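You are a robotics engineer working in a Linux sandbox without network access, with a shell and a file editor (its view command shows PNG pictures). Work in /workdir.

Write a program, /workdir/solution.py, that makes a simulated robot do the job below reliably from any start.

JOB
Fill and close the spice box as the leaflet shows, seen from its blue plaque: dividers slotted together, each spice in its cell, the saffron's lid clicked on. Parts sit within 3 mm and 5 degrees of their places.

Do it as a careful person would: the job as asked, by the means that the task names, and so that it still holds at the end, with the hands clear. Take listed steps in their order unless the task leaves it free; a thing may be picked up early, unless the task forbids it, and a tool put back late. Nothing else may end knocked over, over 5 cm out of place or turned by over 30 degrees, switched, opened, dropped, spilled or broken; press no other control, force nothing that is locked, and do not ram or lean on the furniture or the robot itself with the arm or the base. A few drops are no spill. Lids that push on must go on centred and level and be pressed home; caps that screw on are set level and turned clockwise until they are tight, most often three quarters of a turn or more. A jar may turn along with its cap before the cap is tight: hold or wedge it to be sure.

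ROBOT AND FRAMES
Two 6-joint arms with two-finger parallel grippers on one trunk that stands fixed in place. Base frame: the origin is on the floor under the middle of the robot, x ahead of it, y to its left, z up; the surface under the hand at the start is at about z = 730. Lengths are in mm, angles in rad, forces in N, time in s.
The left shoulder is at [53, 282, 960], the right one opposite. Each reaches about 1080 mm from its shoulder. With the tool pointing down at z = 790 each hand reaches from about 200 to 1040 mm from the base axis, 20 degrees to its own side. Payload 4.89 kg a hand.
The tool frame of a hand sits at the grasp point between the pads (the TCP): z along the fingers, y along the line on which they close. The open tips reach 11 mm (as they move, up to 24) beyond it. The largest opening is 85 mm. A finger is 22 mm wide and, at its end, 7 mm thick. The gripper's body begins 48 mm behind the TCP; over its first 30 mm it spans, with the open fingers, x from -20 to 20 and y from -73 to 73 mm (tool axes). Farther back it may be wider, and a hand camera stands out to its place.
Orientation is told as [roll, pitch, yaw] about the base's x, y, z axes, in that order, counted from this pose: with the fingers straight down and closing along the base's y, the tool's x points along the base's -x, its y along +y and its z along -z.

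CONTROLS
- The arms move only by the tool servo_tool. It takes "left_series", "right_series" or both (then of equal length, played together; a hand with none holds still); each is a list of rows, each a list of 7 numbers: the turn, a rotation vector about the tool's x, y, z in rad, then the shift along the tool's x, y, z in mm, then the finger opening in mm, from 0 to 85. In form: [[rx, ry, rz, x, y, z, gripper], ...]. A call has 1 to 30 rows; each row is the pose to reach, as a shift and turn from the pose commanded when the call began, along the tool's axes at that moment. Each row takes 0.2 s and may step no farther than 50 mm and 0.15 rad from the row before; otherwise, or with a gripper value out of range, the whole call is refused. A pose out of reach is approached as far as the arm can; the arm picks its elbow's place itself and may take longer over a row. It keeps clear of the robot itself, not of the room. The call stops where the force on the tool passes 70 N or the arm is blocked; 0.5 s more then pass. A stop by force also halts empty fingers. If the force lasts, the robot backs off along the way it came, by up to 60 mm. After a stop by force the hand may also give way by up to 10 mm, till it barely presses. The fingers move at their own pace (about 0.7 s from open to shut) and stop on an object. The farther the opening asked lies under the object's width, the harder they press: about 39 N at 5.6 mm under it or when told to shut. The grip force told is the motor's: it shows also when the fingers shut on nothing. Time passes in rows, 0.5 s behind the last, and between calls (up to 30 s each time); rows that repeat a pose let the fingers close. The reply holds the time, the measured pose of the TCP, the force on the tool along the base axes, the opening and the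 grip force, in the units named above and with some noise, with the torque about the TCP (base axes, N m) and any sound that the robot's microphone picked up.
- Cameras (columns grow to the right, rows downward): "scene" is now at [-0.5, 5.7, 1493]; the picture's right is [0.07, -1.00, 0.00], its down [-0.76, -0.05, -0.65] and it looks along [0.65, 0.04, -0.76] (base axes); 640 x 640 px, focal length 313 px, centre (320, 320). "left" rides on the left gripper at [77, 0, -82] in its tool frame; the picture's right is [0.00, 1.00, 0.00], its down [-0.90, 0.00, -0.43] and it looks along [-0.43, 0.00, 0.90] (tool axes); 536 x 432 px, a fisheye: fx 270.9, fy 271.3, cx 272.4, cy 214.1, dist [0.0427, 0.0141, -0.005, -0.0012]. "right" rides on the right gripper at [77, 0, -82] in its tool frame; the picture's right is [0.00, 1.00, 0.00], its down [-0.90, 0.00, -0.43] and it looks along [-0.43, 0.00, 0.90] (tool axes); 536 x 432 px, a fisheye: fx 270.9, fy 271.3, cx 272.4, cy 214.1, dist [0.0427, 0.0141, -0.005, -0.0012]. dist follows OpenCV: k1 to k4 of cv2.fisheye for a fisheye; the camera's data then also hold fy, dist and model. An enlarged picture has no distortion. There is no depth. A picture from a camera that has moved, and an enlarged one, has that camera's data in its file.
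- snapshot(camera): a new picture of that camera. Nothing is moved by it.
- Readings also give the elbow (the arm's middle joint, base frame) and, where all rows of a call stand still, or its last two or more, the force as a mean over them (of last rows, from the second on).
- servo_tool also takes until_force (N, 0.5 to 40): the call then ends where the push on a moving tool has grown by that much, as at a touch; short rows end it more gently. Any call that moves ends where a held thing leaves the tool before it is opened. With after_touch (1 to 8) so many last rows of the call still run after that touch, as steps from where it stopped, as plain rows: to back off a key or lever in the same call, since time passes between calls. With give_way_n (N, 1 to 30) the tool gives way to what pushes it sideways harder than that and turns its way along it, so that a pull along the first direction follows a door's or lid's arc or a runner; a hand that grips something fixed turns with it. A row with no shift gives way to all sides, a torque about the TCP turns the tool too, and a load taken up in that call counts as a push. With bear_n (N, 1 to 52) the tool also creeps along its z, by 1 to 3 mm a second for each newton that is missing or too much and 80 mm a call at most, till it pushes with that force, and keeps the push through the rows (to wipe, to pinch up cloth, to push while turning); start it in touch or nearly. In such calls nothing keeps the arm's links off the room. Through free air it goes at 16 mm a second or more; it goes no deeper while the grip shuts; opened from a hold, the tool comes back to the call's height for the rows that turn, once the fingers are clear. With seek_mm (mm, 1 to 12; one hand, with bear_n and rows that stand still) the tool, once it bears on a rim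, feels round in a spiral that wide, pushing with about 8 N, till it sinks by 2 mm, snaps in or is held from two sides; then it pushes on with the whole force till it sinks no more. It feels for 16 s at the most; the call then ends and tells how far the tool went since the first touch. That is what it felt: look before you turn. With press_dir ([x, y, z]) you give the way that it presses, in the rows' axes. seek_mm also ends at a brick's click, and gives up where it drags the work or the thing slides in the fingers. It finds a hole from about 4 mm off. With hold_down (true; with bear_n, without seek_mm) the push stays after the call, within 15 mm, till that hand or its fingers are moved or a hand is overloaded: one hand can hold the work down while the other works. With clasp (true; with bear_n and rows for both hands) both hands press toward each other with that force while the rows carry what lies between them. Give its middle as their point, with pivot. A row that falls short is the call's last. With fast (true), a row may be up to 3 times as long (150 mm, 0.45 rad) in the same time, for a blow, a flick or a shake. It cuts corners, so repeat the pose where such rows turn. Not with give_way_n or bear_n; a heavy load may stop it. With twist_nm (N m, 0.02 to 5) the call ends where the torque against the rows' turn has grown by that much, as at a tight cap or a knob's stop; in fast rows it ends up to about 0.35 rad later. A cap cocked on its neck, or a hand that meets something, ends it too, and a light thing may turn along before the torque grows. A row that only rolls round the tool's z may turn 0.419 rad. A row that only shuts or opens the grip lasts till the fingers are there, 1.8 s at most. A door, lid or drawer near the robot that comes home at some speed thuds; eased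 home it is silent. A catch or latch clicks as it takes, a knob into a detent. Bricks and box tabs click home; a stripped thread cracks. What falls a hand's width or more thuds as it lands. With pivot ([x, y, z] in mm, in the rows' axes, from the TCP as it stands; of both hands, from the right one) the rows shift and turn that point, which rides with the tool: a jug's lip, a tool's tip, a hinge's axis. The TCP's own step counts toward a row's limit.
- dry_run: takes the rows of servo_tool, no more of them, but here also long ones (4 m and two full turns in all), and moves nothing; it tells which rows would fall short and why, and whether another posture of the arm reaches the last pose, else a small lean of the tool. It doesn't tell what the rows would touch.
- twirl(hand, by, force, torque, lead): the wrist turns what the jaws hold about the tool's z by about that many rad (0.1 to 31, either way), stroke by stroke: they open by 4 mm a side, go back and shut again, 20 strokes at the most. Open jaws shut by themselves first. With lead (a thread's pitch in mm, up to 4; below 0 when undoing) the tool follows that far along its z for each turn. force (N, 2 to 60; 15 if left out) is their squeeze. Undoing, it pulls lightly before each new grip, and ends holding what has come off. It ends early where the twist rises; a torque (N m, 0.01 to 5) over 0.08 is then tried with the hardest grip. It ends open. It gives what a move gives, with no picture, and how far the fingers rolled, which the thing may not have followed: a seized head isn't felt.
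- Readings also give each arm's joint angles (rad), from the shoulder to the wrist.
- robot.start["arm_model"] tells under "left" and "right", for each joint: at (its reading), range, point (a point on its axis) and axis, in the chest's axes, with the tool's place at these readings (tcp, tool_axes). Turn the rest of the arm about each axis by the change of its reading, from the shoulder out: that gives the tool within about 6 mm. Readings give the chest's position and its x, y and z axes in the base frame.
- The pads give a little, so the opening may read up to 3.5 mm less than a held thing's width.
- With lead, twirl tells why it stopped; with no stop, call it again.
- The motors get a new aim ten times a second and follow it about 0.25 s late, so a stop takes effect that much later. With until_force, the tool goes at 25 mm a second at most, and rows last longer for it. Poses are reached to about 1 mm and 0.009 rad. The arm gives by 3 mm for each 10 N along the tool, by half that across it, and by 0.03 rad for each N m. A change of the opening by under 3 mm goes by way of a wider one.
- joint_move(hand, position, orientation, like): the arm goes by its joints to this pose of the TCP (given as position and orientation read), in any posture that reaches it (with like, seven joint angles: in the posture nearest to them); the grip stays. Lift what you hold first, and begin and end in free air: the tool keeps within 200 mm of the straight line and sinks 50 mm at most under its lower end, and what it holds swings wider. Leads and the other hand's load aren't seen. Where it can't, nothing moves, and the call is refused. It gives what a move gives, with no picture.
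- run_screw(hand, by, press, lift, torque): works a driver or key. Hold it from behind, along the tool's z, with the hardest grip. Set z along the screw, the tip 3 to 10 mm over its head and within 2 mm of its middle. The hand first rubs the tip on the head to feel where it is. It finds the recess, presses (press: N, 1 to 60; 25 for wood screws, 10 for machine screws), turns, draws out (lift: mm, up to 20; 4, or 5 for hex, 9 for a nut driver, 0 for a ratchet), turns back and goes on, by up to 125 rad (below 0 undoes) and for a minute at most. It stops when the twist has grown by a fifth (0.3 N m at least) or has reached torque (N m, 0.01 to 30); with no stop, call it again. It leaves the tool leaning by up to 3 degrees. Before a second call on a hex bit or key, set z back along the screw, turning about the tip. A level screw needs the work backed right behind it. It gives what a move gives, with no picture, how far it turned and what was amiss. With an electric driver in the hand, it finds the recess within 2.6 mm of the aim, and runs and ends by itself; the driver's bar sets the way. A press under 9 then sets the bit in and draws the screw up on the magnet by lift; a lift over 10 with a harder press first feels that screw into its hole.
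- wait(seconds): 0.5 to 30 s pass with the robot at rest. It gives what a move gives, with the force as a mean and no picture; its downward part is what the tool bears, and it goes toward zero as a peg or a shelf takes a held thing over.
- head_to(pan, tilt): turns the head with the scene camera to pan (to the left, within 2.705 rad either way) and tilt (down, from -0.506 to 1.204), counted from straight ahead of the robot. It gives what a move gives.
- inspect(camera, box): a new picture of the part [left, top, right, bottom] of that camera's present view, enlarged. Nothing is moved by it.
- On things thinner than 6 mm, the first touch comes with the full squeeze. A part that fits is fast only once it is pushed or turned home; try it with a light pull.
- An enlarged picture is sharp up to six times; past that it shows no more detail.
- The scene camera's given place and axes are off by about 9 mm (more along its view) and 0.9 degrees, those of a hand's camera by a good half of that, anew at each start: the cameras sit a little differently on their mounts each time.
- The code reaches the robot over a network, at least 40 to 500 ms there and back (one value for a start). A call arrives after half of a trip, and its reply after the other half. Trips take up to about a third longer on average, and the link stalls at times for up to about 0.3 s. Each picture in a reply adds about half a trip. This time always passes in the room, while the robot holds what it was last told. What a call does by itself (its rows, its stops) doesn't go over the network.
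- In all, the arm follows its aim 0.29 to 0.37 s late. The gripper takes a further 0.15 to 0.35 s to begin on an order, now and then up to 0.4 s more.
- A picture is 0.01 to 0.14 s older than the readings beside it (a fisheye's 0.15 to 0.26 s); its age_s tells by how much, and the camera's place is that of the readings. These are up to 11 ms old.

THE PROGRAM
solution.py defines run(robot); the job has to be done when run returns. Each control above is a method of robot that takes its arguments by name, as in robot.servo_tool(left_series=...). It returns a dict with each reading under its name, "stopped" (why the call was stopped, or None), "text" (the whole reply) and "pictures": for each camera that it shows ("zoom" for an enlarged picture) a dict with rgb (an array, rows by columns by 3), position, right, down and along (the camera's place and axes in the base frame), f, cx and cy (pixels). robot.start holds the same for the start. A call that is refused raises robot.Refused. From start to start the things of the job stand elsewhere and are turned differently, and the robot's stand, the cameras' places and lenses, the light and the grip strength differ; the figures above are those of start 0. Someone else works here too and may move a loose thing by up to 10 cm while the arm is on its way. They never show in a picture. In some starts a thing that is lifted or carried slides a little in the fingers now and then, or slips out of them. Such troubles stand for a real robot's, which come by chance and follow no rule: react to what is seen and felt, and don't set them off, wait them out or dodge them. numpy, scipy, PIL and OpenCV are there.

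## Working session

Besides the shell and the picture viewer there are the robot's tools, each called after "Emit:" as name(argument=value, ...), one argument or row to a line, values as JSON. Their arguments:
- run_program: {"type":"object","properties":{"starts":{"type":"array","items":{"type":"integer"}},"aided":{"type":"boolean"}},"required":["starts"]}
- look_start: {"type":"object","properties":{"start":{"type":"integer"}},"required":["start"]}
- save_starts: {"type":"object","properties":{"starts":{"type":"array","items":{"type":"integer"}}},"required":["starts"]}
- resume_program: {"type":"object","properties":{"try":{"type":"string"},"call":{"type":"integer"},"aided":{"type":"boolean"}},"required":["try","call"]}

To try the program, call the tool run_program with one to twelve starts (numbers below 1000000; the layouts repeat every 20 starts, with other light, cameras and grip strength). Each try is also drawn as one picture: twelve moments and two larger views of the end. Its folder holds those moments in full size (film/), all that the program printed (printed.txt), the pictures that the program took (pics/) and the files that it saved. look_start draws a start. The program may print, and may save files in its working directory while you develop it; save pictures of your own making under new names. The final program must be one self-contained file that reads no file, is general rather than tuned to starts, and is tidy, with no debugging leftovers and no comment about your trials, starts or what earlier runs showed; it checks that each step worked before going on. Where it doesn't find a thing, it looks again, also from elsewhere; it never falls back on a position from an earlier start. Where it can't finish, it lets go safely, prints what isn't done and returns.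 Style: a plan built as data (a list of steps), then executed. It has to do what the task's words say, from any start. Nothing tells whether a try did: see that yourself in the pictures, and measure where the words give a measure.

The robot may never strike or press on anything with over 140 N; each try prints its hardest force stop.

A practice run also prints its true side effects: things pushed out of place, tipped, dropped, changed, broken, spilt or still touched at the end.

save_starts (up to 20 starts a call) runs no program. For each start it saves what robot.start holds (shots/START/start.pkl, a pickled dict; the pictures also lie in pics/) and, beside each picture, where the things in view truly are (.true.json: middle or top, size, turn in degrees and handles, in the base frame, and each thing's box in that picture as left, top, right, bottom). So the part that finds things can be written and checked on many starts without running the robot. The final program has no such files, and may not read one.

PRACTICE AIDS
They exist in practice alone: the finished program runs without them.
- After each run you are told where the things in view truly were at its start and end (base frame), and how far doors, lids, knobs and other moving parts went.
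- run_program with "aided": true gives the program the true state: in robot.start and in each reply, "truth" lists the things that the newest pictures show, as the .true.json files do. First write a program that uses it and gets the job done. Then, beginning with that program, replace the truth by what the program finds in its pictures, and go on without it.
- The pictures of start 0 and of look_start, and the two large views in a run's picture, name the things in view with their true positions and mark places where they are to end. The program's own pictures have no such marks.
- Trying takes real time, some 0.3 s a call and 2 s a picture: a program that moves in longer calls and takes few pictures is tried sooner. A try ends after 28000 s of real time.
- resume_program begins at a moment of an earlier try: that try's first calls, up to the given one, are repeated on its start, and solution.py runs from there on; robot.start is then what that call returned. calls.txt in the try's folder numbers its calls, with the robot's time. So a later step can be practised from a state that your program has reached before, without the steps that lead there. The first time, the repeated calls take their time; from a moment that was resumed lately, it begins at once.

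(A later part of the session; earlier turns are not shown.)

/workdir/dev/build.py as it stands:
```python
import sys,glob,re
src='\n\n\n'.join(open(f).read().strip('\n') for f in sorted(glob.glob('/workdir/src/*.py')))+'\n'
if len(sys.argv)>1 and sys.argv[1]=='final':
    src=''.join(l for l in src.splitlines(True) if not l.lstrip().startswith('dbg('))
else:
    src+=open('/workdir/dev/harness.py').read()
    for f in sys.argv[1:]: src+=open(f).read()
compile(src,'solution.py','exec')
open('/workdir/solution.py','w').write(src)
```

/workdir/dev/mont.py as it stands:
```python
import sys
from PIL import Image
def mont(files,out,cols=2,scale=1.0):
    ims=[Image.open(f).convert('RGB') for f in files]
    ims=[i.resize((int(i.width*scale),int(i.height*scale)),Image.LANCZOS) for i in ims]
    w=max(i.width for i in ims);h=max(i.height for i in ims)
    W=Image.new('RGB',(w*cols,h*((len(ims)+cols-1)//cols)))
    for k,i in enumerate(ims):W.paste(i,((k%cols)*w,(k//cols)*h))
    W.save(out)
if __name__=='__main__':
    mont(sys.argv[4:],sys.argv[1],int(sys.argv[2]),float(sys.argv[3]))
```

```bash
cd /workdir && sed -n '/^#746/,/^#838/p' runs/039_start135/dbg.txt | grep -v "play left [0-9]* {} None" | cut -c1-230; echo; sed -n '/^#1020/,/^#1045/p' runs/039_start131/dbg.txt | cut -c1-200; ls runs/039_start131
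```

```text
#746    centre [555.53 86.47 786.00] [6.80 2.000 0.0000] 0.96
#746 ASKEW [6.80 2.000 0.0000] 0.92
#749    play left 6 {'until_force': 4} None [557.21 85.89 813.70 0.916 -0.0020 0.0000] 0.30 0.00 75.70 
#752    play left 5 {'until_force': 4} None [554.51 86.99 795.80 0.916 -0.0020 0.0000] -0.50 -0.01 75.70 
#753 held cap [0.0303 -1.175 10.30]
#756 landing [579.98 -114.34 746.35 -1.999 0.0000 0.0000]
#760    play left 21 {'until_force': 4} stopped in row 16 touch [582.41 -114.11 790.50 -1.995 0.0090 0.0000] -1.50 -0.03 54.50 
#760 TROUBLE the hand met something on its way down 
#768    play left 13 {'until_force': 2.0} None [554.01 86.39 825.00 0.909 0.0020 -0.0050] 0.60 0.01 54.50 
#769    play left 11 {'until_force': 4} stopped in row 4  touch [554.11 86.59 823.70 0.909 0.0020 -0.0050] -0.30 -0.04 54.50 
#769 depth 26.50 off [-0.0866 -0.338 26.50 -0.0054 0.0004 -0.0050]
#770    play left 14 {'bear_n': 2.0} None [553.21 86.09 820.00 0.909 0.0030 -0.0050] 0.00 -0.00 54.50 
#771    play left 9 {'until_force': 4} None [553.31 84.99 803.10 0.909 0.0020 -0.0050] -0.80 -0.03 54.50 
#772    play left 13 {'until_force': 4} stopped in row 9  touch [553.41 86.09 797.10 0.909 0.0030 -0.0040] -1.40 -0.02 54.50 
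#772 depth -0.10 off [-0.787 -0.838 -0.102 -0.0054 0.0014 -0.0040]
#773    play left 30 {'until_force': 2} stopped in row 3  touch [553.51 86.89 796.50 0.909 0.0030 -0.0040] -0.60 -0.03 54.50 
#776 STEP click the saffron's lid on 3
#778    square [555.67 86.64 -3.012] 1.00 58
#792 guess cap 0.39 [552.21 88.27 784.85] [-0.161 0.108 0.981]
#806 close cap 0.28 0.34 [552.14 89.24 783.86] [-0.152 -0.0835 0.985]
#806    odds 0.98
#806 TROUBLE a way to grip it is not to be seen 
#808 STEP click the saffron's lid on 4
#810    square [555.56 86.52 -3.012] 1.00 58
#820 guess cap 0.57 [551.51 88.69 782.27] [-0.0254 0.0141 1.000]
#830 close cap 0.30 0.36 [551.85 87.34 784.69] [-0.0427 0.0558 0.998]
#830    odds 1.00
#832    centre [551.85 87.34 786.00] [1.000 1.900 0.0000] 0.96
#835    play left 24 {'until_force': 3} stopped in row 18 touch [552.85 88.80 812.49 0.0040 -0.0020 0.0090] 0.00 -0.02 0.10 
#836    play left 11 {'until_force': 17} stopped in row 11 touch [553.75 89.10 811.29 0.0040 -0.0020 0.0090] 2.10 0.04 0.10 (heard: snap)
#837 CHECK cap 1.09 True [-2.701 2.716 0.0000]
#837 STEP centre the cups 0

#1020    play left 13 {} None [606.08 85.90 840.68 0.578 0.0020 0.0050] -0.10 0.01 54.50 
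#1021    square [606.26 85.14 -0.207] 0.77 32
#1022    play left 8 {} None [657.14 119.08 859.77 0.578 0.0020 0.0050] -0.10 -0.03 54.50 
#1023    centre [606.26 85.14 783.00] [0.400 0.400 0.0000] 0.98
#1025    play left 7 {} None [607.38 85.92 859.61 0.578 0.0020 0.0050] -0.10 0.04 54.50 
#1026    play left 8 {} None [607.68 85.42 818.01 0.578 0.0020 0.0050] -0.10 0.01 54.50 
#1027    play left 3 {} None [606.58 86.82 817.91 0.585 0.0030 0.0000] -0.70 -0.02 54.50 
#1028    play left 3 {} None [606.58 85.32 816.61 0.585 0.0030 0.0000] -0.70 -0.00 54.50 
#1029    play left 13 {'until_force': 3.0} None [606.98 84.42 803.81 0.585 0.0030 0.0000] -0.40 0.00 54.50 
#1030    play left 12 {'until_force': 4} stopped in row 8  touch [606.88 84.92 799.51 0.585 0.0030 0.0000] 0.90 -0.04 54.50 
#1030 depth 1.43 off [0.107 -0.664 1.427 0.0043 0.0010 -0.0020]
#1031    play left 11 {'until_force': 15} None [607.48 84.32 794.81 0.585 0.0020 -0.0020] 11.60 0.03 54.50 
#1032    play left 5 {} None [607.68 84.42 794.31 0.585 0.0030 0.0000] 0.30 0.02 65.40 (heard: snap)
#1033    play left 4 {} None [607.08 85.12 820.21 0.585 0.0030 0.0000] 0.00 0.02 65.40 
#1034    play left 1 {} None [607.78 85.62 839.71 0.585 0.0030 0.0000] 0.60 0.01 65.40 
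#1035    play left 4 {} None [608.48 86.52 839.71 0.576 0.0040 0.0000] -0.20 -0.01 85.10 
#1036    centre [606.66 85.54 786.00] [0.700 -0.200 0.0000] 0.97
#1037    play left 4 {} None [608.63 85.29 825.18 0.576 0.0040 0.0000] -1.30 0.01 85.10 
#1038    play left 5 {} None [608.63 85.29 825.28 0.576 0.0040 0.0000] -0.40 -0.03 0.20 
#1039    play left 24 {'until_force': 3} stopped in row 19 touch [607.73 86.49 811.98 0.576 0.0040 0.0000] -0.20 0.00 0.20 
#1040    play left 11 {'until_force': 17} stopped in row 11 touch [609.03 85.49 812.18 0.576 0.0040 0.0000] 2.20 -0.01 0.20 
#1041    play left 1 {} None [608.03 86.49 826.08 0.576 0.0040 0.0000] -0.50 -0.03 0.20 
#1041 CHECK cap 1.98 True [1.100 0.200 0.0000]
#1041 STEP centre the cups 0
#1042    play left 4 {} None [606.93 86.29 858.48 0.576 0.0040 0.0000] -0.40 -0.04 0.20 
#1043    play left 10 {} None [669.93 86.49 916.58 0.0020 0.153 -0.0020] 0.00 0.02 85.20 
#1044    square [606.48 85.03 -0.207] 1.00 58
#1045    centre [652.18 15.05 783.00] [-0.500 -1.100 0.0000] 0.97
calls.txt
dbg.txt
film
film.png
log.pkl
pics
printed.txt
solution.py
```

View /workdir/runs/039_start131/film.png

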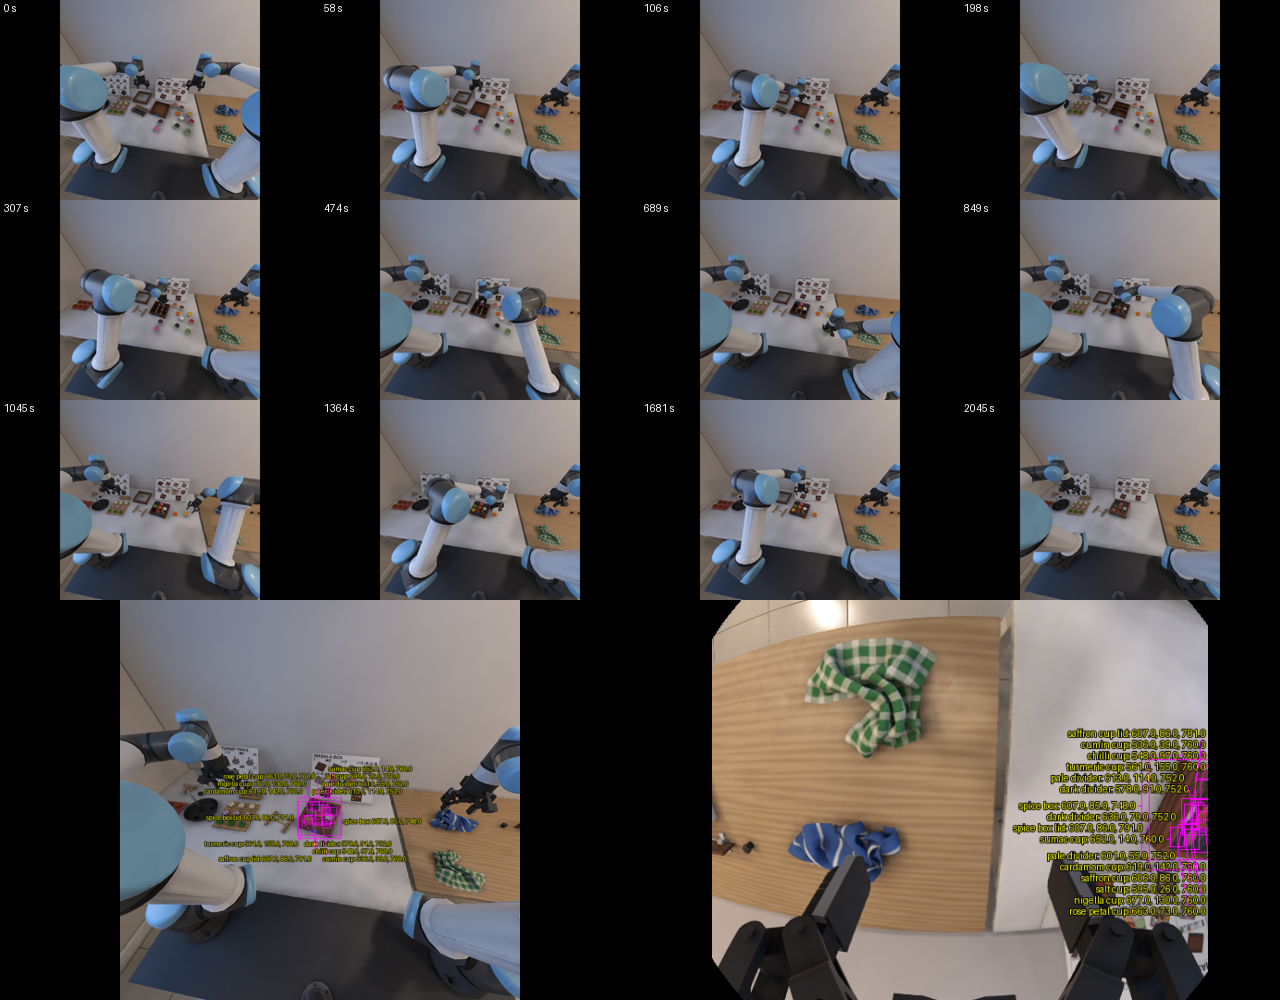

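```bash
cd /workdir && grep -H "CHECK cap" runs/0[23]*/dbg.txt | awk '$5=="True"{print $4}' | sort -n | tr '\n' ' '; echo; grep -H "CHECK cap" runs/0[23]*/dbg.txt | awk '$5=="False"{print $4}' | sort -n | tr '\n' ' '; echo; grep -H "CHECK cap" runs/0[23]*/dbg.txt | awk '$5=="True" && $4>1.3'; ls runs/039_start131/film | tail; grep -n "^10\(22\|36\|49\)\b" runs/039_start131/calls.txt | cut -c1-200; ls runs/039_start131/pics | tail -20
```

```text
-4.56 -0.97 -0.16 -0.16 -0.04 0.04 0.06 0.09 0.09 0.15 0.16 0.17 0.17 0.21 0.32 0.33 0.35 0.38 0.40 0.41 0.41 0.42 0.44 0.45 0.49 0.55 0.58 0.61 0.62 0.62 0.63 0.64 0.67 0.67 0.69 0.69 0.71 0.75 0.75 0.76 0.76 0.77 0.80 0.81 0.82 0.82 0.90 0.94 0.94 0.98 0.98 0.98 0.99 1.04 1.05 1.05 1.07 1.09 1.09 1.11 1.11 1.14 1.17 1.19 1.22 1.24 1.30 1.32 1.36 1.98 
6.41 6.96 6.96 7.29 7.69 7.92 7.99 8.16 8.36 8.71 8.93 8.99 9.01 9.05 9.34 9.41 9.55 9.87 9.94 9.96 10.43 10.89 
runs/023_start69/dbg.txt:#503 CHECK cap 1.32 True [-1.000 0.800 0.0000]
runs/034_start1007/dbg.txt:#501 CHECK cap 1.36 True [-1.600 0.800 0.0000]
runs/039_start131/dbg.txt:#1041 CHECK cap 1.98 True [1.100 0.200 0.0000]
02_106s.png
03_198s.png
04_307s.png
05_474s.png
06_689s.png
07_849s.png
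08_1045s.png
09_1364s.png
10_1681s.png
11_2045s.png
1022:1022 1909.6 s servo_tool
1036:1036 1933.0 s inspect
1049:1049 1951.7 s inspect
984_zoom.json
984_zoom.png
985_zoom.json
985_zoom.png
986_zoom.json
986_zoom.png
987_zoom.json
987_zoom.png
988_zoom.json
988_zoom.png
989_zoom.json
989_zoom.png
990_zoom.json
990_zoom.png
991_zoom.json
991_zoom.png
995_left.json
995_left.png
998_zoom.json
998_zoom.png
```

```bash
cd /workdir && cat dev/show.py | head -30; python3 dev/show.py 039_start131 3 1 1036 1049 1045
```

```text
import sys
sys.path.insert(0,'/workdir/dev')
from lib import *
from mont import mont
d=sys.argv[1];L=getlog(d)
cols=int(sys.argv[2]);sc=float(sys.argv[3])
mont([picfile(d,L,int(i)) for i in sys.argv[4:]],'/workdir/tmp/m.png',cols,sc)Traceback (most recent call last):
  File "/workdir/dev/show.py", line 5, in <module>
    d=sys.argv[1];L=getlog(d)
                    ~~~~~~^^^
  File "/workdir/dev/lib.py", line 7, in getlog
    L=pickle.load(open(d+'/log.pkl','rb'));return L
                  ~~~~^^^^^^^^^^^^^^^^^^^
FileNotFoundError: [Errno 2] No such file or directory: '039_start131/log.pkl'
```

View /workdir/tmp/m.png

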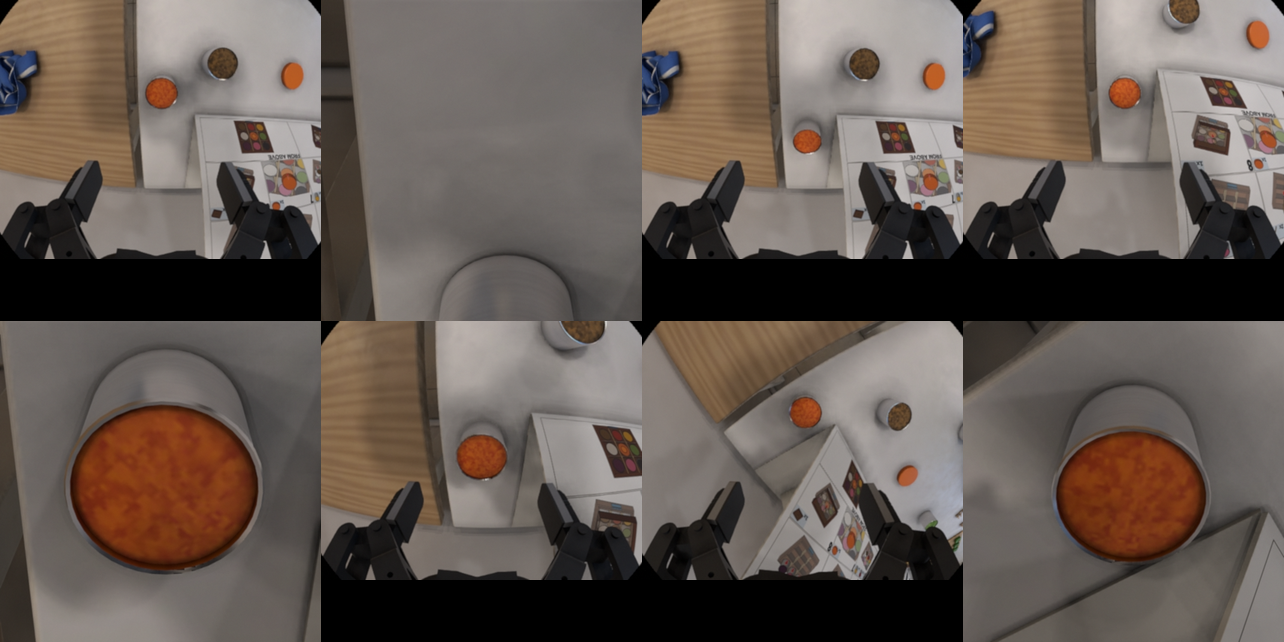

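```bash
cd /workdir && python3 dev/show.py runs/039_start131 3 1 1036 1049 1044 && echo ok
```

```text
ok
```

View /workdir/tmp/m.png

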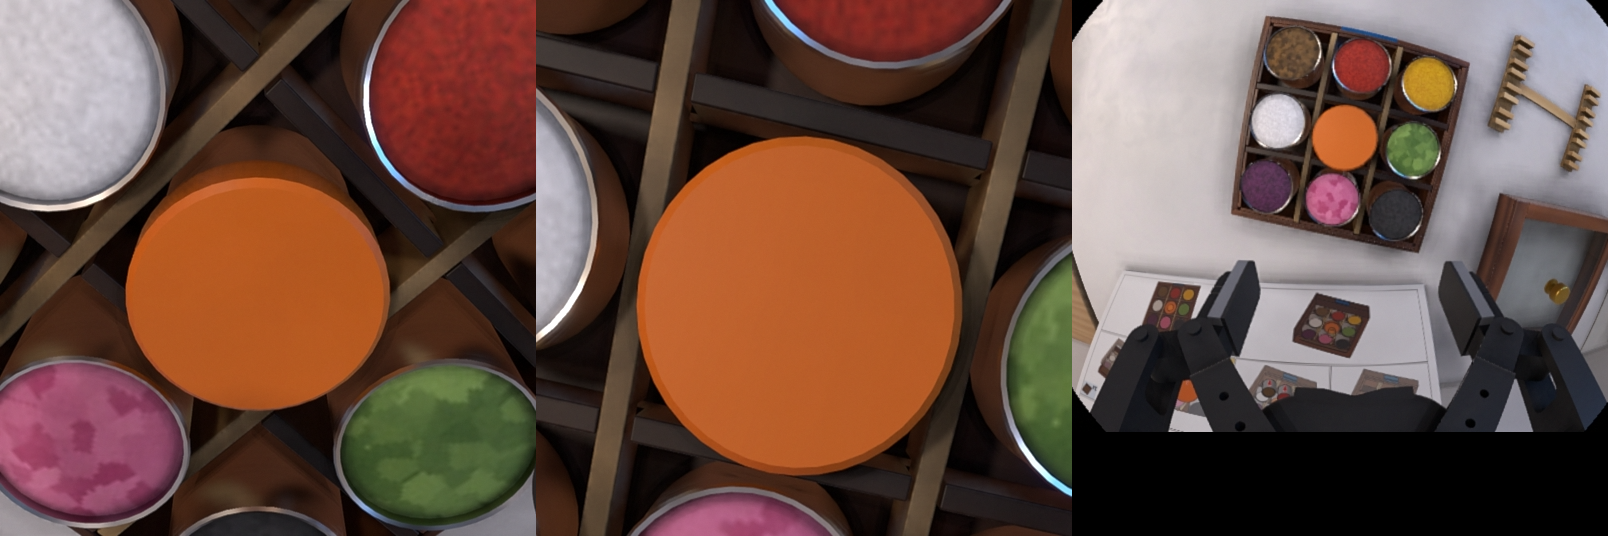

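```bash
cd /workdir && rm -rf dev/src_v6 && cp -r src dev/src_v6 && python3 dev/build.py final && cp solution.py dev/final_v6.py && python3 dev/lint.py; grep -n "dbg\|pickle\|open(\|truth\|COCK\|import " solution.py; echo; grep -n "#" solution.py | cut -c1-170; awk 'length>120' solution.py | wc -l; wc -l solution.py; diff dev/final_v5.py solution.py | grep -c '^[<>]'
```

```text
unused global run 2254
unused local rate blocks 1064
undefined []
attrs never read []
quad blank False
8:from collections import namedtuple
9:from itertools import combinations, product
11:import cv2
12:import numpy as np
13:from scipy.ndimage import gaussian_filter1d, map_coordinates, maximum_filter, uniform_filter1d
14:from scipy.optimize import least_squares
15:from scipy.spatial.transform import Rotation

17:# ---------------------------------------------------------------- the parts
31:# ---------------------------------------------------------------- geometry
81:# ---------------------------------------------------------------- pictures
277:# ---------------------------------------------------------------- finding the parts
279:# edges: the radii that show from close by; depth: how far down the fingers take it
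286:STEEL = (0.0, 0.0, -0.25)  # the shade of a cup's bottom
560:# ---------------------------------------------------------------- finding a fallen divider
562:# A cuboid, or a cylinder round its third axis.  A divider's axes are: along it, through it, and toward its slots.
804:# ---------------------------------------------------------------- planning to take up a fallen divider
806:# flat: the fingers take it by its two long edges; along: how far from its middle; direct: fit to go into the box
879:# ---------------------------------------------------------------- finding a fallen cup or cap
998:# ---------------------------------------------------------------- planning to stand up a cup or the cap
1000:# width: where the fingers meet it; pitch: the tool's, when it is set down
1049:# ---------------------------------------------------------------- finding a fallen lid
1052:FRAME_EDGES = np.moveaxis([  # the outer and inner edges of the lid's top as points and tangents, from the knob
1085:# ---------------------------------------------------------------- the hands
1307:# ---------------------------------------------------------------- knowing where things are
1310:NEAR = 450.0  # short of this x the robot's body may be in the arm's way
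1311:BACK = 700.0  # the leaflets stand beyond this x
1314:SURVEY_SHIFTS = ((0, 0), (-50, 70), (-25, -70), (60, 30), (-90, -30))  # other standpoints for each try
1318:CALIBRATION_VIEWS = (  # the camera's shift ahead and its height over the box, the tool's yaw and pitch
1321:STANDPOINTS = (  # around a spot: the camera's shift along and across the tool's heading, and the tool's pitch
1333:        self.box = self.rack = None  # x, y and yaw
1334:        self.lid_home = None  # where the lid lay at first, told like the places
1335:        self.places = {}  # for each part, where the middle of its top last was: x, y, z and yaw
1336:        self.table = []  # places where things have stood on the table
1337:        self.fallen = {}  # for each cup or cap that may have fallen over, where its top is thought to point
1338:        self.barred = []  # grips that met something on the way down, as poses
1339:        self.taken = None  # the name of the part in hand, and the pose in which it was gripped
1531:# ---------------------------------------------------------------- moving the parts
1533:# How a part goes into its place.  depth: how far it goes in; slack: how far short it may seem to stop,
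1534:# having slid in the fingers; force and torque: what tells that it has caught; wiggle and swing: the remedy.
1541:SLIP_LAG = 70.0  # how far the hand travels on before the loss of a part shows
1662:# ---------------------------------------------------------------- the dividers
1664:DIVIDERS = ("far dark divider", "near dark divider", "left pale divider", "right pale divider")  # as in the rack
1665:SURE = 0.58  # a rating that leaves no doubt about a find
1666:MEETING = np.array([(505, 0, TABLE + 135), (540, 220, TABLE + 135)])  # the corners of the room for a hand-over
1871:# ---------------------------------------------------------------- a cup or the cap that has gone astray
1982:# ---------------------------------------------------------------- the cups and the lids
2215:# ---------------------------------------------------------------- the plan
2217:CELLS = {  # in the leaflet's order; each cell is told from the plaque as (ahead, left)
0
2263 solution.py
107
```

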